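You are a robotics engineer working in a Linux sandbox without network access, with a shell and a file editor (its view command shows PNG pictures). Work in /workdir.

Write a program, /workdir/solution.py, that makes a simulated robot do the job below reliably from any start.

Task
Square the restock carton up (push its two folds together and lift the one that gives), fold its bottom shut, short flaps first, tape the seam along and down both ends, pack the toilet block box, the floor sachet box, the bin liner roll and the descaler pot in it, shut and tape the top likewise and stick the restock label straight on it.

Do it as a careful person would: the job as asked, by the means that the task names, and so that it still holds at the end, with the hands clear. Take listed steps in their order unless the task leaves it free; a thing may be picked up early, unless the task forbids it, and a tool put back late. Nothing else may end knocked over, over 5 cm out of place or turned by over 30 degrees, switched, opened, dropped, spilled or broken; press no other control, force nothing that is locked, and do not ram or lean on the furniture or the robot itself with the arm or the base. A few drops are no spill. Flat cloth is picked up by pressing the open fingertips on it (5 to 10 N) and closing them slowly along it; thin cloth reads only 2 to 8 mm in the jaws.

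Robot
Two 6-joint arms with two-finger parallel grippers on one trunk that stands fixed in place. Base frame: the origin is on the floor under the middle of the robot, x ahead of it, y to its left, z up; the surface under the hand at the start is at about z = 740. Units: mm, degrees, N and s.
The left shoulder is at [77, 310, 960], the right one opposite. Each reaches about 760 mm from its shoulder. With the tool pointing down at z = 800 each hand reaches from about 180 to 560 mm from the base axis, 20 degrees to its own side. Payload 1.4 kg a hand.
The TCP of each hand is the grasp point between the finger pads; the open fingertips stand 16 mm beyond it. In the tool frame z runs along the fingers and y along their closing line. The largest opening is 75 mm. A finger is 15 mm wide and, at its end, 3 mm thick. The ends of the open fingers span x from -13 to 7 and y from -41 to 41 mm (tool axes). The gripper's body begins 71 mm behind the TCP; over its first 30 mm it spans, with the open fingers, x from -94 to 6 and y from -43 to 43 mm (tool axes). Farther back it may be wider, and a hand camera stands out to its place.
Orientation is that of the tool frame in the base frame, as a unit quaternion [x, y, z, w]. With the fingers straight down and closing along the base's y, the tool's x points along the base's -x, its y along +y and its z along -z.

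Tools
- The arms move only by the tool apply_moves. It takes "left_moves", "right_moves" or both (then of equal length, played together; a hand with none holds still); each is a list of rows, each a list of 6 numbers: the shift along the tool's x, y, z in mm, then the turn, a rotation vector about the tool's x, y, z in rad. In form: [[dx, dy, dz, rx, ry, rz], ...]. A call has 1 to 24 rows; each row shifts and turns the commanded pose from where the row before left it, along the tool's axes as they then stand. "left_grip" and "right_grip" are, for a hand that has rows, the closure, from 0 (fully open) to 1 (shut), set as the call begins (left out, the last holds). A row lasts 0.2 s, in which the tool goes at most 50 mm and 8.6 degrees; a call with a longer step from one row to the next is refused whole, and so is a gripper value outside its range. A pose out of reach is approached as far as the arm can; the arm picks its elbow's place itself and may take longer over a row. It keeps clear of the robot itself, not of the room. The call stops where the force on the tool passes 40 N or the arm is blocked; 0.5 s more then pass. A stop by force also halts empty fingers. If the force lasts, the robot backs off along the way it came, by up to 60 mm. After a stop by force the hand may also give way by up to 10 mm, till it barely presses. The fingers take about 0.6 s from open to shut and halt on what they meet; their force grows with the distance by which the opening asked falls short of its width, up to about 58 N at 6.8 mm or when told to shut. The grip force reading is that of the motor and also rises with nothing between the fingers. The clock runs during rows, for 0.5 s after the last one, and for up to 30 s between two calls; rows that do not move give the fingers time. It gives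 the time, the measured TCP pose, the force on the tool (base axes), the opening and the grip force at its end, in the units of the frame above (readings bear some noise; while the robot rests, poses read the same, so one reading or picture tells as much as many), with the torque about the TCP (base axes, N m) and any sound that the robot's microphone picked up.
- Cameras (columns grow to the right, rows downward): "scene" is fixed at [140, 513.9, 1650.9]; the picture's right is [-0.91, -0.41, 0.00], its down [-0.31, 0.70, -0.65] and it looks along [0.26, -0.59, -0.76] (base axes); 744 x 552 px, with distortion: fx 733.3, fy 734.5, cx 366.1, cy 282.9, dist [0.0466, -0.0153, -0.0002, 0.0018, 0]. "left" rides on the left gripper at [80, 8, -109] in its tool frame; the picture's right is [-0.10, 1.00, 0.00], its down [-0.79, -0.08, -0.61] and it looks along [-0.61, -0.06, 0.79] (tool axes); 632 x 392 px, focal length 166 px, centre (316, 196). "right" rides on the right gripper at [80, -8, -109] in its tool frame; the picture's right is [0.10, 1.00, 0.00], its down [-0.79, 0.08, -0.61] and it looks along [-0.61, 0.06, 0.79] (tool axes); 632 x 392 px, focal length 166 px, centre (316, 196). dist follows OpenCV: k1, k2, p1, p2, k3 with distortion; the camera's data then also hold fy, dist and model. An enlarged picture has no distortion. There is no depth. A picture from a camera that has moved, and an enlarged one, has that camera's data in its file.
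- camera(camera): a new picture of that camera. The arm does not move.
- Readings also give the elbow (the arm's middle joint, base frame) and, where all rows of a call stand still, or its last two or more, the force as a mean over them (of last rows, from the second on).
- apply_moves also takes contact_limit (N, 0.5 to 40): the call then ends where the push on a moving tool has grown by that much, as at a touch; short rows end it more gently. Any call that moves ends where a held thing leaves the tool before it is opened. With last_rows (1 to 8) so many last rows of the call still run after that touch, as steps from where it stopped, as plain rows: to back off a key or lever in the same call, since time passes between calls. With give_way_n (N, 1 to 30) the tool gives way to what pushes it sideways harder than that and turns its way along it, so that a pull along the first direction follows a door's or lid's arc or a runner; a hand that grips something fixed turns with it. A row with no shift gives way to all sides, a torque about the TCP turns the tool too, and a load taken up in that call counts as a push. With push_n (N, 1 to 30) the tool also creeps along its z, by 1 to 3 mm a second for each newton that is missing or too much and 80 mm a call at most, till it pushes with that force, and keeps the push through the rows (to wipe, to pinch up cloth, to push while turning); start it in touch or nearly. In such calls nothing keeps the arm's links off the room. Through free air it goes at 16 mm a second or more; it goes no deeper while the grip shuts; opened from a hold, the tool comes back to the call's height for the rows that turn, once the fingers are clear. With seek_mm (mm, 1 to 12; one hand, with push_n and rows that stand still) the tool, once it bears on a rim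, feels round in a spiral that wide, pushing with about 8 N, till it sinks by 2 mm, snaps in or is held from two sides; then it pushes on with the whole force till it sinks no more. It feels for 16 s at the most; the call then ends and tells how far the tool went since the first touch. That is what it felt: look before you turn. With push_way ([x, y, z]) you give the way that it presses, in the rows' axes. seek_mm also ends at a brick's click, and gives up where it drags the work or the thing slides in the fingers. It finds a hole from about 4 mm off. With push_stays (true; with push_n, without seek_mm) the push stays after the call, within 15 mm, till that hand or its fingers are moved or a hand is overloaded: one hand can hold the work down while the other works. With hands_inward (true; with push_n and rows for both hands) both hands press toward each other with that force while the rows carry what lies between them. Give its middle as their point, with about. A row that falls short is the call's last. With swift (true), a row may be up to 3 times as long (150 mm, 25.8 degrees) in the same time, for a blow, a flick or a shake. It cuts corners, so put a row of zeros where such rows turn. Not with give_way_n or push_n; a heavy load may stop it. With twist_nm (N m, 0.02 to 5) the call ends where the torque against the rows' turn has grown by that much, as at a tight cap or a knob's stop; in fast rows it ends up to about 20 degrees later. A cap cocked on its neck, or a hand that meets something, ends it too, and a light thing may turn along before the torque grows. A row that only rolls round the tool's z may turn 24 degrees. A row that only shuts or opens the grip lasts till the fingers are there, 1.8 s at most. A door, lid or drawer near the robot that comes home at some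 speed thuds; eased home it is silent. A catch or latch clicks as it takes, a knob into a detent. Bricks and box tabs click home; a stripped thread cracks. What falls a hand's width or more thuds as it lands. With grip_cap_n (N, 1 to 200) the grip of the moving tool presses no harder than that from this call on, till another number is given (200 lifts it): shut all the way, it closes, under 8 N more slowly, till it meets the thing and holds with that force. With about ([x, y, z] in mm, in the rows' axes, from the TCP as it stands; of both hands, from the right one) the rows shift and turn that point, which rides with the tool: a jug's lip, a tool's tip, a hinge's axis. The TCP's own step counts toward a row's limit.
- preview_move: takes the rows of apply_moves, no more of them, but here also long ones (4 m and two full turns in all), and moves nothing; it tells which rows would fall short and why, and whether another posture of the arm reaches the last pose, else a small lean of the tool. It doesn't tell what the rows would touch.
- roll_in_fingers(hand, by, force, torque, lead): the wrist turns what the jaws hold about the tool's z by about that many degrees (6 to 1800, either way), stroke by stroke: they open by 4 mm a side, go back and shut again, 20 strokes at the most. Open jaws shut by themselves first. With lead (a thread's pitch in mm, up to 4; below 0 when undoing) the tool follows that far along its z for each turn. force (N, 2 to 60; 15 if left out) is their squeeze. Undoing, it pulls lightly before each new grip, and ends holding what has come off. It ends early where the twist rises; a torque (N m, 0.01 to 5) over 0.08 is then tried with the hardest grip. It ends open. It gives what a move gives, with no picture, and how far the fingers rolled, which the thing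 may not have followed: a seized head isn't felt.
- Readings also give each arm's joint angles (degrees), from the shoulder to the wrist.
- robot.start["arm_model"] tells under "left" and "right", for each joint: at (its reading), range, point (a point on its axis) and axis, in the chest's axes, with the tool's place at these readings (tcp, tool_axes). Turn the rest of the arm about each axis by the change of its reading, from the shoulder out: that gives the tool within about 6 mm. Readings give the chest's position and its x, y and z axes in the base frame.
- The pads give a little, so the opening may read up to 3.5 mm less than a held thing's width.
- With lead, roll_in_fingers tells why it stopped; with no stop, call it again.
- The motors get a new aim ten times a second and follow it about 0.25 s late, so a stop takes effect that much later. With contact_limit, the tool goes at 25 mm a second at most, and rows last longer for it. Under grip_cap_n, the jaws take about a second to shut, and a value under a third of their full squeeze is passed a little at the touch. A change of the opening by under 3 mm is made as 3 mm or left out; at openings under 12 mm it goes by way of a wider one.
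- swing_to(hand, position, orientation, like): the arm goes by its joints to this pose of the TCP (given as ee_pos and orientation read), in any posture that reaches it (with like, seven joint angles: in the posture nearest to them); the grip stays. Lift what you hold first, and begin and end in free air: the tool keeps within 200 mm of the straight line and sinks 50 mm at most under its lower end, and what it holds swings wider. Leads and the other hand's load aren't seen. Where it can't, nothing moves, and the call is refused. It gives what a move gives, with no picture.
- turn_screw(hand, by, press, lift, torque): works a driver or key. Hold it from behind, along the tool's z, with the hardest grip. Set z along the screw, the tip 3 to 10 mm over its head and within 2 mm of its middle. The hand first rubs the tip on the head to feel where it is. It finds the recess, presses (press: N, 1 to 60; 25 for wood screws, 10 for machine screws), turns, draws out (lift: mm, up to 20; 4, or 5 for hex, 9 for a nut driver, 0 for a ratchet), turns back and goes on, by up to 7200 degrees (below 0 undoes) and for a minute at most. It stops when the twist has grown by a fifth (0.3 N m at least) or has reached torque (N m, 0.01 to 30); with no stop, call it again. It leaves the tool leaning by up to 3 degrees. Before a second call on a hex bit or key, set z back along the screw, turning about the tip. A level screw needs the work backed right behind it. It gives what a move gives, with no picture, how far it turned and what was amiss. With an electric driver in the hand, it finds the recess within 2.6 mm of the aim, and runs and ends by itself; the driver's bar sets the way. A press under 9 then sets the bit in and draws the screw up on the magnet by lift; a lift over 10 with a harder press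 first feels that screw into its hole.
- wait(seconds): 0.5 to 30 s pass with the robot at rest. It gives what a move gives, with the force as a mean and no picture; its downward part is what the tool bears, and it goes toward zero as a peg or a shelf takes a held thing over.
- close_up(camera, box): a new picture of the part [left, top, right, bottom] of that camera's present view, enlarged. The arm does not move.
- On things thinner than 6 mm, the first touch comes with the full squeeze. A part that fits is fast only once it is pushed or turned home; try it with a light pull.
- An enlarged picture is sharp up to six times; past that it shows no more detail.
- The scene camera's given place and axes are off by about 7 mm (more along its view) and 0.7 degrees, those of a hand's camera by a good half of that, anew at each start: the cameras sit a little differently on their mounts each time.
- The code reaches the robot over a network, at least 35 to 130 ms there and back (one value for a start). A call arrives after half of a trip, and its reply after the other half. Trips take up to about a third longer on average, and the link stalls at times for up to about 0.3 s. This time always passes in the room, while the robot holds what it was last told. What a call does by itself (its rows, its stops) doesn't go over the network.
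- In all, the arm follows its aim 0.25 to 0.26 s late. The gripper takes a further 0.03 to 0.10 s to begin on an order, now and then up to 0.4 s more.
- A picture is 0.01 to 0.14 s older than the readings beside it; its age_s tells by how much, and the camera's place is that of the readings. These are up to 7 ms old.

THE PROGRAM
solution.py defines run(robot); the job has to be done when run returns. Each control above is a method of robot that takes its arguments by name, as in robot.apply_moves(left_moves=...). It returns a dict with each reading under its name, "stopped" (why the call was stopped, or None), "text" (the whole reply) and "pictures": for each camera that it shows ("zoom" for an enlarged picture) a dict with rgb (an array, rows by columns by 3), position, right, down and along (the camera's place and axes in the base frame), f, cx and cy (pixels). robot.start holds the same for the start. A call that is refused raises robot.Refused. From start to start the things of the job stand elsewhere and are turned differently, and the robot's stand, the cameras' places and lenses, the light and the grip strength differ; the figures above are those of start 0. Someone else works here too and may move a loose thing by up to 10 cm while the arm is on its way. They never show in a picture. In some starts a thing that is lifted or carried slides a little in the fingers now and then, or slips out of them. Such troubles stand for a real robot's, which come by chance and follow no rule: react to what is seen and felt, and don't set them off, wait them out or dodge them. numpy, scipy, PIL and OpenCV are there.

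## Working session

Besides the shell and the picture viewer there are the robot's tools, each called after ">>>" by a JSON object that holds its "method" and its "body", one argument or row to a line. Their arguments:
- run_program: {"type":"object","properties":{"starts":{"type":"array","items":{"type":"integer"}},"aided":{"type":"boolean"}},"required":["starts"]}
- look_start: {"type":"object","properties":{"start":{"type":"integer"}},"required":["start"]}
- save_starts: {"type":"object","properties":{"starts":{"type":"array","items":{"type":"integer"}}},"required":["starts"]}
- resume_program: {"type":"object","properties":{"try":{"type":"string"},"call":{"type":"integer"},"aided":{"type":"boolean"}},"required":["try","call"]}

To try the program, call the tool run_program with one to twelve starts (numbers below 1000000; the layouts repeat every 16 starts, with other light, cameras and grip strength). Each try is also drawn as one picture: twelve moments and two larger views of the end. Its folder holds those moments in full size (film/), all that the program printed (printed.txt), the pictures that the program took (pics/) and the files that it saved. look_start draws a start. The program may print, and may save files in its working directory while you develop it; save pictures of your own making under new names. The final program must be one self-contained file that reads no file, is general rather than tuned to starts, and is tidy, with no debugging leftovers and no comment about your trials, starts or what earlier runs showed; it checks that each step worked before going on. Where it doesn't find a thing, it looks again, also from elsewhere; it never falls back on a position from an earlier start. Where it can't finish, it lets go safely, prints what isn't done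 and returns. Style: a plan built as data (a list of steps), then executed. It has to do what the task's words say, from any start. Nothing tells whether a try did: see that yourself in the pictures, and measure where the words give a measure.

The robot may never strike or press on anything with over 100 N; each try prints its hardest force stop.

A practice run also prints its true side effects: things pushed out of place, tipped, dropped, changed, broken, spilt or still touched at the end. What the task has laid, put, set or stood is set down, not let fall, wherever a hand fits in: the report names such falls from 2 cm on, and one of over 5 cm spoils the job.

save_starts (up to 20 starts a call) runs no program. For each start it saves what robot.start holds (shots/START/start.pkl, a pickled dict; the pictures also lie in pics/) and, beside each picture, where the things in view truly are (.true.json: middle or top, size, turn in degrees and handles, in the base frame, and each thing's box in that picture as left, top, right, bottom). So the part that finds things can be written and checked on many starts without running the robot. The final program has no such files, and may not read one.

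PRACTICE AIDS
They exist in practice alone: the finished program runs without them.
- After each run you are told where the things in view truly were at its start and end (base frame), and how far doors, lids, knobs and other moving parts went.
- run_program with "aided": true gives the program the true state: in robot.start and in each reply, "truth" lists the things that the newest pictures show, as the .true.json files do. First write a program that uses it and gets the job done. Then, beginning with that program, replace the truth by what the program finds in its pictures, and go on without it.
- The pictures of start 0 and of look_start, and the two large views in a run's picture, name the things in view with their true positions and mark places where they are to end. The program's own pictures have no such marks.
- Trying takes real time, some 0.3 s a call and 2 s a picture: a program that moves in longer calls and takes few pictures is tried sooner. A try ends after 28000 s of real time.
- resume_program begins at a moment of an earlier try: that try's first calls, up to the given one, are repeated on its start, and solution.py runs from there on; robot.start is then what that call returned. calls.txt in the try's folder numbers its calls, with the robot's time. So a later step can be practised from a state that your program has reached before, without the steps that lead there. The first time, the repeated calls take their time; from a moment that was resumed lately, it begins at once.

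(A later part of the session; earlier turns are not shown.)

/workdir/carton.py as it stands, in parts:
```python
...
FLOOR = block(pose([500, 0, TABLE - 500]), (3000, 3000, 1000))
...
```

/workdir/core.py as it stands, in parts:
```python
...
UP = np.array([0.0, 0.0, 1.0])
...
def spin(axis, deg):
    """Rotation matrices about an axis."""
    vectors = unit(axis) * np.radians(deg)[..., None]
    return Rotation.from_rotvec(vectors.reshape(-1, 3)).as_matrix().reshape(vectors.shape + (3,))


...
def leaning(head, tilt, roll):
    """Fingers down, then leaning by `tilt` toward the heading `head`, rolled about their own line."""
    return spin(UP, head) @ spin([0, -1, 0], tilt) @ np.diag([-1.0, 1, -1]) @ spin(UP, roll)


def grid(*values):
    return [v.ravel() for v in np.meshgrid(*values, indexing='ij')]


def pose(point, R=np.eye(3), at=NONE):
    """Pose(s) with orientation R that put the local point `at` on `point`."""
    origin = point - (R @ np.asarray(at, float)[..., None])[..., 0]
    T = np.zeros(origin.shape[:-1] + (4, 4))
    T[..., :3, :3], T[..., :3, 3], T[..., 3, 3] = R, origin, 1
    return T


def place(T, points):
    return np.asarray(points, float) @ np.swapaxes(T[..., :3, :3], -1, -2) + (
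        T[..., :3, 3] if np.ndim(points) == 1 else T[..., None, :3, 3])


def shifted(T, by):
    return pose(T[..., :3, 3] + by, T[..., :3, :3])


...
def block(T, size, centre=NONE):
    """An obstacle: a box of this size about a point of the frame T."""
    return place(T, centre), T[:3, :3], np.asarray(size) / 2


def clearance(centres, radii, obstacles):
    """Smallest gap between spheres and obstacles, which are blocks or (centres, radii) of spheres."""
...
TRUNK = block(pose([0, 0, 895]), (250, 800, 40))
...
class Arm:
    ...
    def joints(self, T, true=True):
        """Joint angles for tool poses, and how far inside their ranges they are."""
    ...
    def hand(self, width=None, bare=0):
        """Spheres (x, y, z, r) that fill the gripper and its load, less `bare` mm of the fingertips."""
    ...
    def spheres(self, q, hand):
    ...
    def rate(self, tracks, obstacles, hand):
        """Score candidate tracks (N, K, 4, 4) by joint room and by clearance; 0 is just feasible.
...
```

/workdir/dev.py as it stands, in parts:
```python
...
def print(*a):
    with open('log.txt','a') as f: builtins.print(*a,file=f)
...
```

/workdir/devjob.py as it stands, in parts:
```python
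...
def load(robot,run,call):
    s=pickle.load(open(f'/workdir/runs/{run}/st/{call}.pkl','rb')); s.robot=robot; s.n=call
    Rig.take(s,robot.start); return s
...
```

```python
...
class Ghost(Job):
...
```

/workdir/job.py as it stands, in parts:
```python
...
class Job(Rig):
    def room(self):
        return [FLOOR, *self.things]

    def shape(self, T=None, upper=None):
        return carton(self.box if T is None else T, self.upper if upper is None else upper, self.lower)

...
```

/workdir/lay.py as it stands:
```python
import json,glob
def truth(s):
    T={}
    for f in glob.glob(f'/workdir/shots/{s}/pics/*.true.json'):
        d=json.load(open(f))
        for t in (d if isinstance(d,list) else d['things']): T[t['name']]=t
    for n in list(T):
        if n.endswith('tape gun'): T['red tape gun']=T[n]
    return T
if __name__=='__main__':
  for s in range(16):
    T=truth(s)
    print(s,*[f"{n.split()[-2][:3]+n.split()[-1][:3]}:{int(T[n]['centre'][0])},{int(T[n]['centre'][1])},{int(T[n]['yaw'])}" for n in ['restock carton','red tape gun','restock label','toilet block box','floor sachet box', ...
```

```bash
cd /workdir && cat devjob.py solution.py last.sh dry.py
```

```text
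import sys,pickle,builtins,traceback,os
from job import *
np.set_printoptions(precision=1,suppress=True,linewidth=200)
def log(*a):
    with open('log.txt','a') as f: builtins.print(*[round(float(v),2) if isinstance(v,(float,np.floating)) else v for v in a],file=f)
OFF0={'left':np.array([-.65,.2,.6,1.85,-2.05,-4.75]),'right':np.array([.1,.05,-.45,-4.85,.35,-1.6])}
BASE0={'left':np.array([10.3,-1,3.2]),'right':np.array([-20.5,1.9,1.])}
PIV={'left top':(120,0,46.5),'right top':(-120,0,46.5),'back top':(0,85,51),'front top':(0,-85,51),'left bottom':(120,0,-46.5),'right bottom':(-120,0,-46.5),'back bottom':(0,85,-51),'front bottom':(0,-85,-51)}
def kabsch(A,B):
    A,B=np.array(A,float),np.array(B,float); R=Rotation.align_vectors(B-B.mean(0),A-A.mean(0))[0].as_matrix(); return pose(B.mean(0),R,A.mean(0))
class Dev(Job):
    n=0; t=0; truth={}; last=None
    def __getstate__(s): return {k:v for k,v in s.__dict__.items() if k not in('robot','last')}
    def note(s,*a): log('  ',*a)
    def take(s,r):
        super().take(r); s.last=r; s.t=r.get('time_s',s.t)
        if r.get('pictures'): s.truth={}
        s.truth={**s.truth,**{t['name']:t for t in r.get('truth',[])}}
        if hasattr(s,'started'): s.n+=1
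        extra=[l for l in r.get('text','').split('\n') if l and not l.startswith(('time_s','chest','left_','right_','left joints','right joints','stops so far','Camera','camera','The picture','zoom'))]
        if extra and not r.get('pictures'): log('  >>',s.n,s.t,str(extra)[:300])
        return r
    def mark(s,tag=''):
        os.makedirs('st',exist_ok=True); pickle.dump(s,open(f'st/{s.n}.pkl','wb'))
        if tag: log('== mark',s.n,tag)
    def zoom_at(s,c,X,size):
        from vis import proj
        if c=='scene': p=s.scene; Wd,Hd=744,552
        else:
            a=getattr(s,c); k=a.side; T=a.now; R=T[:3,:3]; Wd,Hd=632,392
            p=dict(position=T[:3,3]+R@[80,8*k,-109],right=R@[-.098*k,.995,0],down=R@[-.79,-.078*k,-.608],along=R@[-.605,-.06*k,.794],f=166,cx=316,cy=196)
        u,v=proj(p,np.array(X,float)); z=(np.array(X)-p['position'])@p['along']
        if not np.isfinite(u): u,v,z=316,196,1
        w=min(p['f']*size/z,Wd); hh=w*Hd/Wd
        u=np.clip(u,w/2,Wd-w/2); v=np.clip(v,hh/2,Hd-hh/2)
        return s.take(s.robot.close_up(camera=c,box=[int(b) for b in (u-w/2,v-hh/2,u+w/2,v+hh/2)]))
    def true_box(s):
        A,B=[],[]
        for k,p in PIV.items():
            t=s.truth.get(f'restock carton {k} flap')
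            if t: A.append(p); B.append(t['pivot'])
        return kabsch(A,B) if len(A)>=3 else None
    def roller(s,row): Tape(s).L(str(tuple(round(float(v),1) for v in row)))
    def upright(s):
        T=s.true_box()
        if T is not None:
            x=T[:3,0]*np.sign(T[:3,0]@s.box[:3,0]); s.box=pose(T[:3,3],axes(UP,x))
    def watch(s,tag,size=650,at=None,cam='scene'):
        s.zoom_at(cam,s.box[:3,3]+[0,0,40] if at is None else at,size)
        log(f'{tag} #{s.n} t{s.t:.0f}',*[f'| {a.name[0]} {a.tip.round()} err {(a.tip-place(a.aim,TIP)).round()} F{a.force.round()} w{a.width:.0f}' for a in s.arms])
        T=s.true_box(); ang={n[15:].replace(' flap','').replace(' wall','W').replace(' bottom','B').replace(' top','T').replace('ront','').replace('ack','').replace('eft','').replace('ight',''):round(t['now']) for n,t in s.truth.items() if n.startswith('restock carton') and 'now' in t}
        log('     ',*(() if T is None else (T[:3,3].round(),'hd',round(heading(T[:3,0])),'z',(T[:3,2]*100).round())),' '.join(f'{k}{v}' for k,v in sorted(ang.items())),[k for k in s.truth if 'tape' in k and 'gun' not in k] or '')
        s.mark()
def load(robot,run,call):
    s=pickle.load(open(f'/workdir/runs/{run}/st/{call}.pkl','rb')); s.robot=robot; s.n=call
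    Rig.take(s,robot.start); return s
def fresh(robot):
    s=Dev(robot); s.started=True
    for a in s.arms: a.offset,a.base=OFF0[a.name],BASE0[a.name]; s.rest(a)
    s.scene={k:np.array(v) if isinstance(v,list) else v for k,v in robot.start['pictures']['scene'].items() if k!='rgb'}
    return s
def guard(f):
    def run(robot):
        try: f(robot)
        except Exception: log(traceback.format_exc()[-900:])
    return run
def true_gun(j):
    t=j.truth.get('red tape gun')
    return t and (t['centre'],t['yaw'],t['tilt'],t['handles'],t['size'])
class Tape:
    def __init__(s,j): s.j=j; s.u=j.box[:3,0]
    def P(s,x,z,g,y=0): return shifted(gun_pose(s.j.box,x,z,g),y*s.j.box[:3,1])@s.j.grip
    def L(s,tag):
        j=s.j; R=j.right; G=np.linalg.inv(j.box)@R.now@np.linalg.inv(j.grip); A=np.linalg.inv(j.box)@R.aim@np.linalg.inv(j.grip)
        log(tag,f'#{j.n} roller',G[:3,3]-[0,0,53],'err',G[:3,3]-A[:3,3],'gam',round(np.degrees(np.arctan2(-G[2,0],G[0,0]))),'tilt',(G[:3,2][[0,2]]*57.3),'F',R.force@j.box[:3,:3],'w',R.width,'L',place(np.linalg.inv(j.box),j.left.tip)); j.mark()
    def go(s,x,z,g,fu,fz,hold=15,y=0,**k):
        j=s.j; j.move({j.right:s.P(x,z,g,y),j.left:j.left.aim},{j.right:fu*s.u+fz*UP,j.left:-hold*UP-.8*fu*s.u},**{'mm':6,**k}); s.L(f'{x},{z}')
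    def inspect(s,away=True):
        j=s.j; R=j.right; u=s.u
        if away:
            j.move({R:R.now,j.left:j.left.aim},{R:NONE,j.left:-15*UP}); s.L('slack')
            j.go(R,shifted(R.now,40*UP),mm=10); s.L('lift')
            j.go(R,s.P(-260,80,90),mm=20); s.L('back')
        h,t,r=grid(np.arange(60,141,20),np.arange(50,100,10),np.arange(-90,91,30)); Rs=leaning(h,t,r)
        look=Rs@[-.605,.06,.794]; c=place(j.box,[-120,0,30])
        T=pose(c-260*look,Rs,[80,-8,-109])
        T=j.best(R,T[:,None],[j.shape()+[j.left.body()]],R.hand(),'look',-4*np.abs(look@unit(u-.5*UP)-1))[0]
        j.travel(R,T,j.room()+j.shape()); j.watch('wall',400,c,cam='right')
import sys; sys.path.insert(0,'/workdir')
from devjob import *
@guard
def run(robot):
    j=load(robot,'047_start0',170); j.upright(); j.box=pose([449,-146,876],spin(UP,142))
    gun=pose([360,-604,769],spin(UP,32),HANDLE)
    j.put_gun(gun); j.watch('gun down',400,gun[:3,3]); log(true_gun(j))
    j.things.append((place(gun,GUN[:,:3]),GUN[:,3]))
    j.box=j.box@pose(NONE,spin([1,0,0],180)); j.upper,j.lower=(0,0,0,0),(90,90,90,90)
    j.turn_over(np.array([470,-160,110]),827)
    j.stand_up(np.array([440,-150,100.]),793); j.upright()
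    j.watch('upright')
#!/bin/bash
# show log of the newest run and montage its zooms
d=$(ls -d /workdir/runs/* | tail -1); echo $d; cat $d/log.txt 2>/dev/null | cut -c1-${W:-260}; tail -5 $d/printed.txt
cd /workdir; python3 - "$d" "$@" <<'P'
import sys,glob
from vis import *
fs=sorted(glob.glob(sys.argv[1]+'/pics/*zoom.png'))
a=sys.argv[2:]
cols=int(a[0]) if a else 4; sc=float(a[1]) if len(a)>1 else .6
if len(a)>2: fs=fs[-int(a[2]):]
if fs:
    ims=[]
    for f in fs:
        i=np.array(Image.open(f).convert('RGB')); cv2.putText(i,f.split('/')[-1][:3],(5,30),0,1,(0,255,255),2); ims.append(i)
    mont(ims,cols,'v/a.png',sc)
P
"""kinematic dry run of a resumed solution.py: no physics, prints planner notes"""
import sys,os,numpy as np
sys.path.insert(0,'/workdir')
import devjob,core,builtins
devjob.log=lambda *a: builtins.print(*[round(float(v),2) if isinstance(v,(float,np.floating)) else v for v in a])
def move(s,tracks,push=None,width=None,**k):
    for a,t in tracks.items():
        t=np.reshape(t,(-1,4,4)); q,room=a.joints(t)
        if room.min()<0: print('   LOW ROOM',a.name,room.min().round(1),q[room.argmin()])
        a.aim=t[-1]; a.read=q[-1]-a.offset
        if width and a in width: a.width=width[a]
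    s.last={'text':''}
core.Rig.move=move
devjob.Dev.watch=lambda s,*a,**k: print(a[0])
devjob.Dev.mark=lambda s,*a,**k: None
devjob.Dev.true_box=lambda s: None
devjob.Dev.zoom_at=lambda s,*a,**k: None
devjob.Dev.roller=lambda s,*a: None
devjob.Dev.take=lambda s,r: setattr(s,'last',{'text':''})
class R:
    start={}
    class Refused(Exception): pass
    def __getattr__(s,n): return lambda **k:{'stopped':None,'text':''}
import solution
solution.log=devjob.log
solution.run(R())
```

```bash
cd /workdir && python3 lay.py 2>&1 | cut -c1-260 | head -80; cat vis.py; cat ghost.py
```

```text
0 rescar:420,-135,-90 tapgun:449,-571,10 reslab:595,115,-90 blobox:415,100,28 sacbox:458,237,58 linrol:613,-26,-118 despot:323,236,-176
1 rescar:494,-76,-60 reslab:748,93,-67 blobox:417,139,-17 sacbox:554,183,84 linrol:458,308,-130 despot:576,290,150
2 rescar:373,-120,-97 reslab:579,194,-105 blobox:296,132,-75 sacbox:403,83,-142 linrol:275,302,-86 despot:372,310,21
3 rescar:445,-81,-95 reslab:610,218,-121 blobox:295,161,71 sacbox:407,116,-104 linrol:286,319,-54 despot:471,304,151
4 rescar:528,-138,-91 reslab:665,113,-91 blobox:523,133,-23 sacbox:325,-61,50 linrol:613,249,-164 despot:394,131,-111
5 rescar:327,-169,-147 reslab:727,-107,-164 blobox:483,9,-18 sacbox:623,205,-138 linrol:642,-16,-151 despot:421,92,120
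6 rescar:501,-135,-79 reslab:726,149,-87 blobox:502,60,-27 sacbox:576,195,142 linrol:429,190,-56 despot:636,92,126
7 rescar:470,-35,-90 reslab:645,215,-90 blobox:365,351,-37 sacbox:362,162,135 linrol:390,265,1 despot:559,176,116
8 rescar:486,-176,-97 reslab:725,60,-61 blobox:419,19,143 sacbox:599,65,126 linrol:377,199,-83 despot:454,117,-105
9 rescar:520,-235,-90 reslab:695,15,-90 blobox:388,-42,-91 sacbox:515,-21,132 linrol:508,161,-145 despot:609,25,66
10 rescar:452,-285,-73 reslab:647,-44,-64 blobox:355,-53,-99 sacbox:501,1,21 linrol:421,129,30 despot:617,158,140
11 reslab:749,39,-60 blobox:410,25,-13 sacbox:549,75,25 linrol:408,142,35 despot:518,255,-44
12 reslab:645,15,-90 blobox:375,-35,-2 sacbox:507,-65,15 linrol:332,86,68 despot:549,46,6
13 reslab:645,115,-90 blobox:413,52,-89 sacbox:512,168,-58 linrol:341,87,-95 despot:394,235,109
14 rescar:373,-67,-66 reslab:583,125,-106 blobox:300,134,-165 sacbox:419,158,-141 linrol:518,317,11 despot:269,247,-105
15 rescar:503,-111,-97 reslab:634,104,-73 blobox:321,54,-54 sacbox:338,255,-12 linrol:325,160,-13 despot:446,122,-168
import numpy as np, cv2, json, pickle
from PIL import Image
def loadpic(path):
    d=json.load(open(path.replace('.png','.json')))
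    p={k:(np.array(v,float) if isinstance(v,list) else v) for k,v in d.items()}
    p['rgb']=np.array(Image.open(path).convert('RGB'))
    return p
def proj(p,X):
    X=np.asarray(X,float)-p['position']
    z=X@p['along']; z=np.where(z>1,z,np.nan)
    x=X@p['right']/z; y=X@p['down']/z
    if p.get('dist') is not None:
        k1,k2,p1,p2,k3=p['dist'][:5]; r2=x*x+y*y
        r2=np.where(r2<1.5,r2,np.nan)
        g=1+k1*r2+k2*r2*r2+k3*r2**3
        x,y=x*g+2*p1*x*y+p2*(r2+2*x*x), y*g+p1*(r2+2*y*y)+2*p2*x*y
    return np.stack([p['f']*x+p['cx'],p.get('fy',p['f'])*y+p['cy']],-1)
def ortho(p,x0,x1,y0,y1,z,res):
    xs=np.arange(x1,x0,-res); ys=np.arange(y1,y0,-res)
    X=np.stack(np.broadcast_arrays(xs[:,None],ys[None,:],z),-1)
    uv=np.nan_to_num(proj(p,X),nan=-10).astype(np.float32)
    return cv2.remap(p['rgb'],uv[...,0],uv[...,1],cv2.INTER_LINEAR)
def mont(ims,cols,out,scale=1):
    ims=[np.array(Image.open(i).convert('RGB')) if isinstance(i,str) else i for i in ims]
    if scale!=1: ims=[cv2.resize(i,None,fx=scale,fy=scale,interpolation=cv2.INTER_AREA) for i in ims]
    h=max(i.shape[0] for i in ims); w=max(i.shape[1] for i in ims)
    rows=-(-len(ims)//cols)
    W=np.zeros((rows*h,cols*w,3),np.uint8)
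    for k,i in enumerate(ims): W[k//cols*h:k//cols*h+i.shape[0],k%cols*w:k%cols*w+i.shape[1]]=i
    Image.fromarray(W).save(out)
"""kinematic ghost of the Job, for planning studies"""
import sys,numpy as np,builtins
sys.path.insert(0,'/workdir')
from job import *
np.set_printoptions(precision=1,suppress=True,linewidth=200)
class Rb:
    start={}
class Ghost(Job):
    def __init__(s,things=()):
        s.left,s.right=s.arms=Arm('left'),Arm('right'); s.things=list(things); s.scores=[]; s.last={'text':'snap'}; s.loud=False
        for a in s.arms: a.read=a.joints(pose([300,330*a.side,1000],leaning(0,15,0)))[0]; a.width=40; s.rest(a)
        s.upper=s.lower=(0,0,0,0)
    def note(s,*a):
        if 'score' in a: s.scores.append((a[0],a[1][0],round(float(a[a.index('score')+1]),2)))
        if s.loud: print('  ',*a)
    def watch(s,*a,**k): pass
    roller=watch
    def move(s,tracks,push=None,width=None,**k):
        for a,t in tracks.items():
            t=np.reshape(t,(-1,4,4)); q,room=a.joints(t)
            if room.min()<3: s.scores.append(('LOW',a.name[0],round(float(room.min()),1)))
            a.aim=t[-1]; a.read=q[-1]-a.offset
            if width and a in width: a.width=width[a]
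```

View /workdir/start0/pics/000_scene.png

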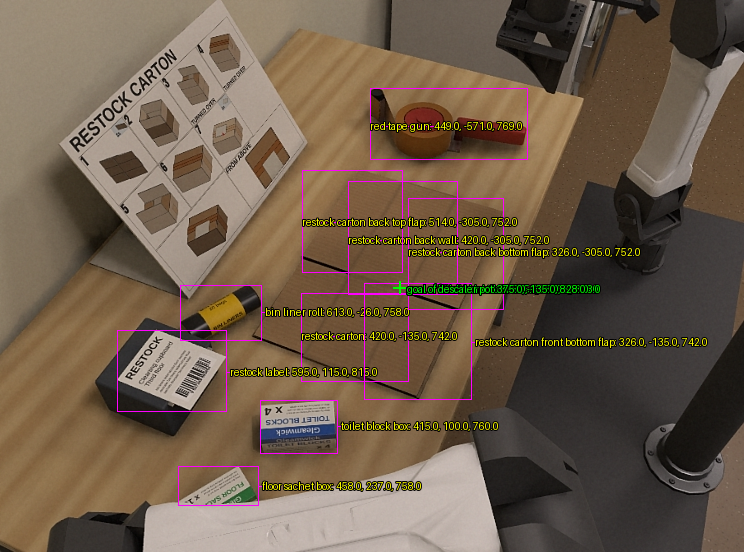

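```bash
cd /workdir && ls shots/0 shots/0/pics 2>/dev/null | head -20; cat lay.py; python3 - <<'P'
from lay import *
P
python3 - <<'P'
import json,glob
for s in (0,1,9):
    seen={}
    for f in glob.glob(f'/workdir/shots/{s}/**/*.true.json',recursive=True):
        d=json.load(open(f))
        for t in (d if isinstance(d,list) else d.get('things',d)):
            if not t['name'].startswith('restock carton '): seen[t['name']]=t
    for t in seen.values(): print(s,{k:v for k,v in t.items() if k!='box'})
P
```

```text
shots/0:
pics
start.pkl

shots/0/pics:
000_left.json
000_left.png
000_left.true.json
000_right.json
000_right.png
000_right.true.json
000_scene.json
000_scene.png
000_scene.true.json
import json,glob
def truth(s):
    T={}
    for f in glob.glob(f'/workdir/shots/{s}/pics/*.true.json'):
        d=json.load(open(f))
        for t in (d if isinstance(d,list) else d['things']): T[t['name']]=t
    for n in list(T):
        if n.endswith('tape gun'): T['red tape gun']=T[n]
    return T
if __name__=='__main__':
  for s in range(16):
    T=truth(s)
    print(s,*[f"{n.split()[-2][:3]+n.split()[-1][:3]}:{int(T[n]['centre'][0])},{int(T[n]['centre'][1])},{int(T[n]['yaw'])}" for n in ['restock carton','red tape gun','restock label','toilet block box','floor sachet box','bin liner roll','descaler pot'] if n in T])
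0 {'name': 'restock carton', 'centre': [420.0, -135.0, 742.0], 'size': [240.0, 101.0, 4.0], 'yaw': -90.0, 'tilt': 0, 'foot_top_z': [740.0, 743.0]}
0 {'name': 'toilet block box', 'centre': [415.0, 100.0, 760.0], 'size': [100.0, 52.0, 40.0], 'yaw': 28.0, 'tilt': 0, 'foot_top_z': [740.0, 780.0]}
0 {'name': 'floor sachet box', 'centre': [458.0, 237.0, 758.0], 'size': [85.0, 48.0, 36.0], 'yaw': 58.0, 'tilt': 0, 'foot_top_z': [740.0, 776.0]}
0 {'name': 'bin liner roll', 'centre': [613.0, -26.0, 758.0], 'size': [120.0, 44.0, 36.0], 'yaw': -118.0, 'tilt': 0, 'foot_top_z': [740.0, 776.0]}
0 {'name': 'descaler pot', 'centre': [323.0, 236.0, 760.0], 'size': [52.0, 52.0, 41.0], 'yaw': -176.0, 'tilt': 0, 'foot_top_z': [740.0, 781.0]}
0 {'name': 'restock label', 'centre': [595.0, 115.0, 815.0], 'size': [91.0, 114.0, 0.0], 'yaw': -90.0, 'tilt': 0, 'foot_top_z': [814.0, 816.0]}
0 {'name': 'red tape gun', 'centre': [449.0, -571.0, 769.0], 'size': [307.0, 125.0, 58.0], 'yaw': 10.0, 'tilt': 0, 'foot_top_z': [740.0, 798.0], 'handles': [[360.0, -604.0, 769.0]]}
1 {'name': 'restock carton', 'centre': [494.0, -76.0, 742.0], 'size': [240.0, 101.0, 4.0], 'yaw': -60.0, 'tilt': 0, 'foot_top_z': [740.0, 743.0]}
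1 {'name': 'toilet block box', 'centre': [417.0, 139.0, 760.0], 'size': [100.0, 52.0, 40.0], 'yaw': -17.0, 'tilt': 0, 'foot_top_z': [740.0, 780.0]}
1 {'name': 'floor sachet box', 'centre': [554.0, 183.0, 758.0], 'size': [85.0, 48.0, 36.0], 'yaw': 84.0, 'tilt': 0, 'foot_top_z': [740.0, 776.0]}
1 {'name': 'bin liner roll', 'centre': [458.0, 308.0, 758.0], 'size': [120.0, 44.0, 36.0], 'yaw': -130.0, 'tilt': 0, 'foot_top_z': [740.0, 776.0]}
1 {'name': 'descaler pot', 'centre': [576.0, 290.0, 760.0], 'size': [52.0, 52.0, 41.0], 'yaw': 150.0, 'tilt': 0, 'foot_top_z': [740.0, 781.0]}
1 {'name': 'restock label', 'centre': [748.0, 93.0, 815.0], 'size': [91.0, 114.0, 0.0], 'yaw': -67.0, 'tilt': 0, 'foot_top_z': [814.0, 816.0]}
9 {'name': 'restock carton', 'centre': [520.0, -235.0, 742.0], 'size': [240.0, 101.0, 4.0], 'yaw': -90.0, 'tilt': 0, 'foot_top_z': [740.0, 743.0]}
9 {'name': 'toilet block box', 'centre': [388.0, -42.0, 760.0], 'size': [100.0, 52.0, 40.0], 'yaw': -91.0, 'tilt': 0, 'foot_top_z': [740.0, 780.0]}
9 {'name': 'floor sachet box', 'centre': [515.0, -21.0, 758.0], 'size': [85.0, 48.0, 36.0], 'yaw': 132.0, 'tilt': 0, 'foot_top_z': [740.0, 776.0]}
9 {'name': 'bin liner roll', 'centre': [508.0, 161.0, 758.0], 'size': [120.0, 44.0, 36.0], 'yaw': -145.0, 'tilt': 0, 'foot_top_z': [740.0, 776.0]}
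9 {'name': 'descaler pot', 'centre': [609.0, 25.0, 760.0], 'size': [52.0, 52.0, 41.0], 'yaw': 66.0, 'tilt': 0, 'foot_top_z': [740.0, 781.0]}
9 {'name': 'restock label', 'centre': [695.0, 15.0, 815.0], 'size': [91.0, 114.0, 0.0], 'yaw': -90.0, 'tilt': 0, 'foot_top_z': [814.0, 816.0]}
```

```bash
cd /workdir && python3 - <<'P'
import re
s=open('job.py').read()
s=s.replace("""        return [FLOOR, *self.things]
""","""        return [FLOOR, *self.things.values()]
""")
s+='''
    def grips(self, name):
        """Poses of the tool in the frame of a good, in which the jaws take it by its sides."""
        length, width, height = GOODS[name]
        along, lean, flip = grid(np.linspace(-1, 1, 5) * (length - width) * 0.35, np.arange(-50, 51, 10), [0, 180])
        if length == width:
            along, lean, flip = grid([0], np.arange(-50, 51, 10), np.arange(0, 360, 20))
        points = np.c_[along, 0 * along, 0 * along + height / 2 - 11]
        return pose(points, spin(UP, flip) @ leaning(0, lean, 0)), -np.abs(along) / 60 - np.abs(lean) / 100

    def score(self, arm, tracks, obstacles, hand):
        return arm.rate(tracks, [[TRUNK, *self.room(), *obstacles]] * tracks.shape[1], hand)

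    def on_table(self, arm, spots, grips, name):
        """Tracks that come down on a good at these places in these grips, and their scores."""
        down = (spots[:, None] @ grips).reshape(-1, 4, 4)
        tracks = np.stack([shifted(down, 60 * UP), down], 1)
        scores = self.score(arm, tracks, self.shape(), arm.hand(GOODS[name][1] + 22))
        return tracks.reshape(len(spots), -1, 2, 4, 4), scores.reshape(len(spots), -1)

    def in_carton(self, arm, grips, name):
        """Tracks that lower a good in these grips to its place in the carton, and their scores."""
        length, width, height = GOODS[name]
        x, y = SLOTS[name]
        turn = np.array([0, 180]) if length > width else np.arange(0, 360, 20)
        turn, cant, top = grid(turn, [0, 7], [0, 20, 40])
        spots = self.box @ pose([x, y, height / 2 - 44], spin([1, 0, 0], cant * np.sign(y)) @ spin(UP, turn))
        down = spots[:, None] @ grips
        middle = self.box[:3, 3] - place(self.box, [x, y, 0])
        outward = np.cross(self.box[:3, 3] - [60, 300 * arm.side, self.box[2, 3]], UP)
        tracks = np.stack([pose(down[..., :3, 3] + rise * UP + inward * middle,
                                spin(outward, part * top)[:, None] @ down[..., :3, :3])
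                           for rise, inward, part in ((215, 0.5, 1), (165, 0.5, 0.6), (110, 0.3, 0.1), (55, 0.1, 0), (0, 0, 0))], 2)
        scores = self.score(arm, tracks.reshape(-1, 5, 4, 4), self.shape(), arm.hand(width + 8)).reshape(len(spots), -1)
        best = (scores - cant[:, None] / 70 - top[:, None] / 400).argmax(0), np.arange(len(grips))
        return tracks[best], scores[best]
'''
open('job.py','w').write(s)
s=open('carton.py').read()
s+='''GOODS = {'toilet block box': (100, 52, 40), 'floor sachet box': (85, 48, 36), 'bin liner roll': (120, 44, 36),
         'descaler pot': (52, 52, 41)}
SLOTS = {'toilet block box': (50, 30), 'floor sachet box': (-54, 30), 'bin liner roll': (-36, -30), 'descaler pot': (60, -30)}
'''
open('carton.py','w').write(s)
s=open('ghost.py').read()
s=s.replace("s.things=list(things)","s.things=dict(things)")
open('ghost.py','w').write(s)
P
cat > d13.py <<'P'
from ghost import *
from lay import truth
import time
def blk(t): return block(pose(t['centre'],spin(UP,t['yaw'])),t['size'])
def feeder(t): return block(pose(t['centre'],spin(UP,t['yaw'])),(120,118,75),[0,26,-38])
for s in range(16):
    T=truth(s); c=T.get('restock carton',{'centre':[480,-250,0]})['centre']
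    g=Ghost({n:blk(T[n]) for n in GOODS}); g.things['feeder']=feeder(T['restock label']); g.lower=(90,)*4
    g.box=pose([min(c[0],440),c[1]-30,793],spin(UP,100))
    out=[]
    for n in GOODS:
        b=g.things.pop(n); G,like=g.grips(n); spot=pose(T[n]['centre'],spin(UP,T[n]['yaw']))[None]
        o=n.split()[-2][:3]
        for a in g.arms:
            t0=time.time()
            tr,sc=g.on_table(a,spot,G,n); t2,s2=g.in_carton(a,G,n)
            o+=f' {a.name[0]} {sc.max():.1f}/{s2.max():.1f}/{np.minimum(sc[0],s2).max():.1f}'.replace('-1.0','x')
        out.append(re.sub(r'-\d+\.\d','x',o) if (re:=__import__('re')) else 0); g.things[n]=b
    print(s,g.box[:2,3],' | '.join(out),round(time.time()-t0,2))
P
python3 d13.py
```

```text
0 [ 420. -165.] blo l 1.4/x/x r 1.4/x/x | sac l 0.9/x/x r x/x/x | lin l x/x/x r 0.9/x/x | des l 1.4/x/x r 1.4/0.2/x 0.38
1 [ 440. -106.] blo l 1.4/x/x r 0.6/x/x | sac l 0.9/0.1/0.1 r x/x/x | lin l 1.1/0.2/0.2 r x/x/x | des l 1.4/x/x r x/x/x 0.3
2 [ 373. -150.] blo l 1.2/x/x r 1.3/x/x | sac l 0.8/0.2/0.0 r 1.0/x/x | lin l 1.0/0.4/0.4 r 0.2/x/x | des l 1.4/x/x r x/x/x 0.35
3 [ 440. -111.] blo l 1.3/x/x r 1.4/x/x | sac l 1.1/0.1/0.1 r x/x/x | lin l 1.1/0.2/0.2 r x/x/x | des l 1.4/x/x r x/x/x 0.3
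4 [ 440. -168.] blo l 1.4/x/x r x/x/x | sac l x/x/x r x/x/x | lin l 1.1/x/x r x/x/x | des l 1.4/x/x r 1.4/0.2/0.2 0.34
5 [ 327. -199.] blo l 1.4/x/x r 1.4/x/x | sac l 1.1/0.1/0.1 r x/x/x | lin l x/0.2/x r 1.1/x/x | des l 1.4/x/x r 1.4/0.3/0.3 0.42
6 [ 440. -165.] blo l 1.4/x/x r 0.6/x/x | sac l 1.1/x/x r x/x/x | lin l 1.1/x/x r x/x/x | des l 1.3/x/x r x/0.2/x 0.35
7 [440. -65.] blo l 1.4/x/x r x/x/x | sac l 1.1/0.2/0.2 r x/x/x | lin l 0.8/0.4/0.0 r x/x/x | des l 1.3/x/x r x/x/x 0.29
8 [ 440. -206.] blo l 1.4/x/x r 1.4/x/x | sac l 1.1/x/x r x/x/x | lin l 1.1/x/x r 0.7/x/x | des l 1.3/x/x r 1.3/0.3/x 0.37
9 [ 440. -265.] blo l 1.4/x/x r 1.2/x/x | sac l 1.1/x/x r 0.3/x/x | lin l 1.1/x/x r 1.1/x/x | des l 1.4/x/x r 0.5/0.3/x 0.35
10 [ 440. -315.] blo l 1.2/x/x r 1.2/x/x | sac l 0.9/x/x r 0.9/x/x | lin l 1.1/x/x r 1.1/x/x | des l 1.4/x/x r x/x/x 0.4
11 [ 440. -280.] blo l 1.4/x/x r 1.4/x/x | sac l 0.9/x/x r 0.2/x/x | lin l 1.1/x/x r 1.1/x/x | des l 1.4/x/x r x/0.3/x 0.34
12 [ 440. -280.] blo l 1.4/x/x r 1.4/x/x | sac l x/x/x r 0.9/x/x | lin l 1.1/x/x r 1.1/x/x | des l 1.4/x/x r 1.4/0.3/x 0.35
13 [ 440. -280.] blo l 0.7/x/x r 0.8/x/x | sac l 1.1/x/x r x/x/x | lin l 0.4/x/x r 0.4/x/x | des l 1.4/x/x r 1.4/0.3/x 0.33
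14 [373. -97.] blo l 1.4/x/x r 1.4/x/x | sac l 1.0/0.2/0.2 r 1.0/x/x | lin l 1.1/0.4/0.4 r x/x/x | des l 1.3/x/x r 1.4/0.1/0.1 0.38
15 [ 440. -141.] blo l 1.3/x/x r 1.1/x/x | sac l 1.0/0.1/0.1 r x/x/x | lin l 0.9/0.1/0.1 r 1.1/x/x | des l 1.3/x/x r 1.3/x/x 0.32
```

```bash
cd /workdir && cat > d14.py <<'P'
from ghost import *
g=Ghost(); g.lower=(90,)*4; g.box=pose([420,-165,793],spin(UP,100)); a=g.right
for n in GOODS:
    G,like=g.grips(n); t2,s2=g.in_carton(a,G,n); k=s2.argmax(); hand=a.hand(GOODS[n][1]+8)
    print(n,s2[k],G[k,:3,3],G[k,:3,2].round(2))
    for T in t2[k]:
        q,room=a.joints(T); c,r=a.spheres(q,hand)
        d=np.array([[clearance(c[i:i+1],r[i:i+1],[o]) for o in g.shape()] for i in range(len(r))]); i,o=np.unravel_index(d.argmin(),d.shape)
        print('   room',room.round(),q,'gap',d.min().round(1),hand[i-11] if i>=11 else i,'obst',o)
P
python3 d14.py; ls v | head -50; sed -n 1,40p carve.py
```

```text
toilet block box -0.6166670322418213 [-16.8  -0.    9. ] [-0.8  0.  -0.6]
   room 15.0 [ 12.1  19.4  84.7  73.4  40.  -86.8] gap 60.5 [  87.   -8. -123.   21.] obst 4
   room 26.0 [ 12.1  20.5  94.6  62.4  40.  -86.8] gap 11.4 [  87.   -8. -123.   21.] obst 4
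   room 34.0 [ 13.7  22.5 105.   48.1  40.1 -84.2] gap -1.3 [  87.   -8. -123.   21.] obst 4
   room 36.0 [ 15.4  27.  112.6  33.9  40.3 -81.6] gap -4.4 [ -6.   44.4 -60.   16. ] obst 7
   room 38.0 [ 16.3  34.5 116.6  21.5  40.4 -80.3] gap -7.4 [ -6.   44.4 -60.   16. ] obst 6
floor sachet box -0.4500000476837158 [-12.9  -0.    7. ] [ 0.3  0.  -0.9]
   room 0.0 [ 21.2  23.4  73.1  87.5 109.6 101.9] gap 58.6 [  2.  -29.5  12.    3. ] obst 7
   room 12.0 [ 21.2  23.1  84.9  76.  109.6 101.9] gap 33.6 [  2.  -31.6   0.    4. ] obst 7
   room 18.0 [ 19.7  23.5  97.1  62.9 109.7 100.3] gap 7.8 [ -6.  -42.4 -60.   16. ] obst 7
   room 19.0 [ 18.1  26.5 106.3  50.2 109.8  98.6] gap -2.4 [-80.  -42.4 -60.   16. ] obst 7
   room 20.0 [ 17.3  32.5 111.6  38.5 109.8  97.8] gap -5.4 [-80.  -42.4 -60.   16. ] obst 7
bin liner roll -0.9059096177419027 [-26.6  -0.    7. ] [ 0.8 -0.  -0.6]
   room 18.0 [-9.9 32.  86.2 69.9 34.2 56.4] gap 13.5 [-80.  -40.4 -60.   16. ] obst 4
   room 20.0 [-9.3 38.1 86.9 68.2 38.  58.7] gap -7.8 [-44.  -40.4 -60.   16. ] obst 4
   room 18.0 [-9.2 48.5 81.  70.5 42.7 61.1] gap -20.1 [-12. -22. -82.  22.] obst 4
   room 21.0 [-9.6 57.3 77.9 66.6 43.8 61. ] gap -14.5 [-12.  22. -82.  22.] obst 4
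   room 27.0 [-9.9 65.8 75.1 61.1 43.9 60.6] gap -10.9 [-12. -22. -82.  22.] obst 3
descaler pot 0.1576682312864572 [0.  0.  9.5] [ 0.4  0.3 -0.9]
   room 8.0 [  7.7   9.9 102.9  50.3  61.3 110.3] gap 54.6 [-80.  -44.4 -60.   16. ] obst 7
   room 8.0 [  7.7  12.6 111.3  39.1  61.3 110.3] gap 10.8 [-80.  -44.4 -60.   16. ] obst 7
   room 6.0 [  9.7  18.9 117.1  26.   61.9 112.5] gap 10.3 [-80.  -44.4 -60.   16. ] obst 7
   room 3.0 [ 11.7  27.4 120.1  13.4  62.5 114.6] gap 16.3 [-80.  -44.4 -60.   16. ] obst 6
   room 2.0 [ 12.7  37.3 121.    2.2  62.8 115.6] gap 4.3 9 obst 10
006_start0.png
006_start16.png
a.png
b.png
m0.png
m1.png
o1.txt
o2.txt
vox0.npy
vox1.npy
from dev import *
from vis import *
from builtins import print
data=pickle.load(open('runs/008_start0/sil.pkl','rb')); R,c,*_=pickle.load(open('runs/006_start0/true.pkl','rb'))
old=np.array([2.95,.25,-.4,-5.1,.27,-1.85])
xs=np.arange(-130,110,1.5); ys=np.arange(-100,100,1.5); zs=np.arange(-220,25,1.5)
G=np.stack(np.meshgrid(xs,ys,zs,indexing='ij'),-1).reshape(-1,3).astype(np.float32); ims=[]
for opened in (True,False):
    out=np.zeros(len(G),np.uint8)
    for T,w,p in data:
        if (w>40)!=opened: continue
        T=fk('right',kin.ik('right',T)[0]-old+OFF0['right']); p=dict(p,position=c[0],right=R[0][:,0],down=R[0][:,1],along=R[0][:,2])
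        rgb=p['rgb'].astype(int); bg=((rgb[...,0]-rgb[...,2]>28)|(rgb.min(-1)>115)).astype(np.uint8); bg=cv2.morphologyEx(bg,cv2.MORPH_OPEN,np.ones((3,3),np.uint8))
        live=np.nonzero(out<2)[0]; uv=np.round(proj(p,G[live]@T[:3,:3].T+T[:3,3])).astype(int); ok=(uv>=0).all(1)&(uv<[744,552]).all(1)
        out[live[ok]]+=bg[uv[ok,1],uv[ok,0]]
    V=(out<2).reshape(len(xs),len(ys),len(zs)); np.save(f'v/vox{int(opened)}.npy',V)
    for ax,(a,name) in ((1,(xs,'x')),(0,(ys,'y'))):
        im=cv2.cvtColor(cv2.resize((255-np.clip(V.sum(ax)*4+50*V.any(ax),0,230)).astype(np.uint8).T,None,fx=3,fy=3,interpolation=cv2.INTER_NEAREST),cv2.COLOR_GRAY2RGB)
        for v in range(-120,110,20):
            u=int((v-a[0]+.75)*2); cv2.line(im,(u,0),(u,500),(255,0,0) if v==0 else (0,160,255),1); cv2.putText(im,str(v),(u,485),0,.35,(0,0,0))
        for v in range(-200,25,20):
            u=int((v-zs[0]+.75)*2); cv2.line(im,(0,u),(500,u),(255,0,0) if v==0 else (0,160,255),1); cv2.putText(im,str(v),(0,u),0,.35,(0,0,0))
        ims.append(im)
mont(ims,4,'v/a.png')
```

```bash
cd /workdir && python3 - <<'P'
import numpy as np
from vis import *
xs=np.arange(-130,110,1.5); ys=np.arange(-100,100,1.5); zs=np.arange(-220,25,1.5)
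for o in (0,1):
    V=np.load(f'v/vox{o}.npy'); print('open' if o else 'shut')
    for z in range(10,-130,-10):
        k=np.argmin(abs(zs-z)); S=V[:,:,k]
        row=[]
        for x in range(-100,21,15):
            i=np.argmin(abs(xs-x)); y=ys[S[i]]
            row.append(f'{int(y.min()):4d}..{int(y.max()):3d}' if len(y) else '    -    ')
        print(f'{z:5d}',*row)
P
ls runs/008_start0/pics | head -40
```

```text
shut
   10     -         -         -         -         -         -         -        0..  0     -    
    0     -         -         -         -         -         -       -4..  3   -2..  2     -    
  -10     -         -         -         -         -       -5..  3   -7..  8   -4..  5     -    
  -20     -         -         -         -         -      -11..  9  -13.. 12   -7..  8     -    
  -30     -         -         -         -      -16.. 12  -16.. 14  -17.. 15  -11.. 11     -    
  -40     -         -         -      -17.. 15  -23.. 18  -26.. 20  -20.. 20  -16.. 15     -    
  -50     -         -      -31.. 23  -34.. 23  -26.. 24  -31.. 24  -25.. 24  -19.. 20     -    
  -60     -      -25.. 24  -35.. 26  -38.. 30  -34.. 30  -31.. 32  -26.. 32  -20.. 23     -    
  -70     -      -35.. 24  -37.. 30  -37.. 33  -38.. 38  -37.. 39  -29.. 38  -20.. 33     -    
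  -80     -      -35.. 42  -37.. 42  -37.. 38  -37.. 38  -41.. 38  -43.. 36  -26.. 23     -    
  -90     -      -25.. 20  -34.. 33  -35.. 35  -34.. 35  -32.. 35  -25.. 30     -         -    
 -100     -      -23.. 15  -25.. 23  -31.. 26  -29.. 27  -20.. 20     -         -         -    
 -110     -      -11.. 11  -11.. 17  -26.. 24  -28.. 26  -20.. 20     -         -         -    
 -120     -         -      -10.. 15  -26.. 24  -26.. 27  -22.. 20  -11.. -8     -         -    
open
   10     -         -         -         -         -         -         -      -40.. 39     -    
    0     -         -         -         -         -         -      -43.. 42  -41.. 41     -    
  -10     -         -         -         -         -      -44.. 42  -47.. 45  -43.. 44     -    
  -20     -         -         -         -         -      -52.. 48  -52.. 50  -46.. 47     -    
  -30     -         -         -         -      -55.. 50  -55.. 53  -55.. 53  -50.. 50     -    
  -40     -         -         -      -55.. 53  -61.. 57  -61.. 59  -59.. 57  -55.. 54     -    
  -50     -         -      -61.. 60  -61.. 60  -61.. 62  -61.. 63  -61.. 62  -59.. 59     -    
  -60     -      -62.. 63  -62.. 63  -62.. 63  -61.. 63  -62.. 65  -62.. 63  -59.. 62     -    
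  -70     -        2.. 62  -55.. 62  -55.. 62  -62.. 60  -62.. 60  -62..  9  -59.. -1     -    
  -80  -14..-11  -35.. 42  -43.. 47  -49.. 39  -52.. 39  -49.. 38  -43.. 36  -28.. 23     -    
  -90     -      -25.. 18  -35.. 33  -38.. 35  -38.. 36  -31.. 36  -25.. 30     -         -    
 -100     -      -23.. 15  -26.. 23  -29.. 26  -29.. 27  -19.. 20     -         -         -    
 -110     -      -11.. 11  -10.. 15  -26.. 24  -28.. 26  -19.. 20     -         -         -    
 -120     -         -      -10.. 15  -26.. 24  -26.. 27  -22.. 20  -11.. -7     -         -    
000_left.json
000_left.png
000_right.json
000_right.png
000_scene.json
000_scene.png
005_zoom.json
005_zoom.png
007_zoom.json
007_zoom.png
009_zoom.json
009_zoom.png
012_zoom.json
012_zoom.png
014_zoom.json
014_zoom.png
016_zoom.json
016_zoom.png
019_zoom.json
019_zoom.png
021_zoom.json
021_zoom.png
023_zoom.json
023_zoom.png
026_zoom.json
026_zoom.png
028_zoom.json
028_zoom.png
030_zoom.json
030_zoom.png
033_zoom.json
033_zoom.png
035_zoom.json
035_zoom.png
037_zoom.json
037_zoom.png
040_zoom.json
040_zoom.png
042_zoom.json
042_zoom.png
```

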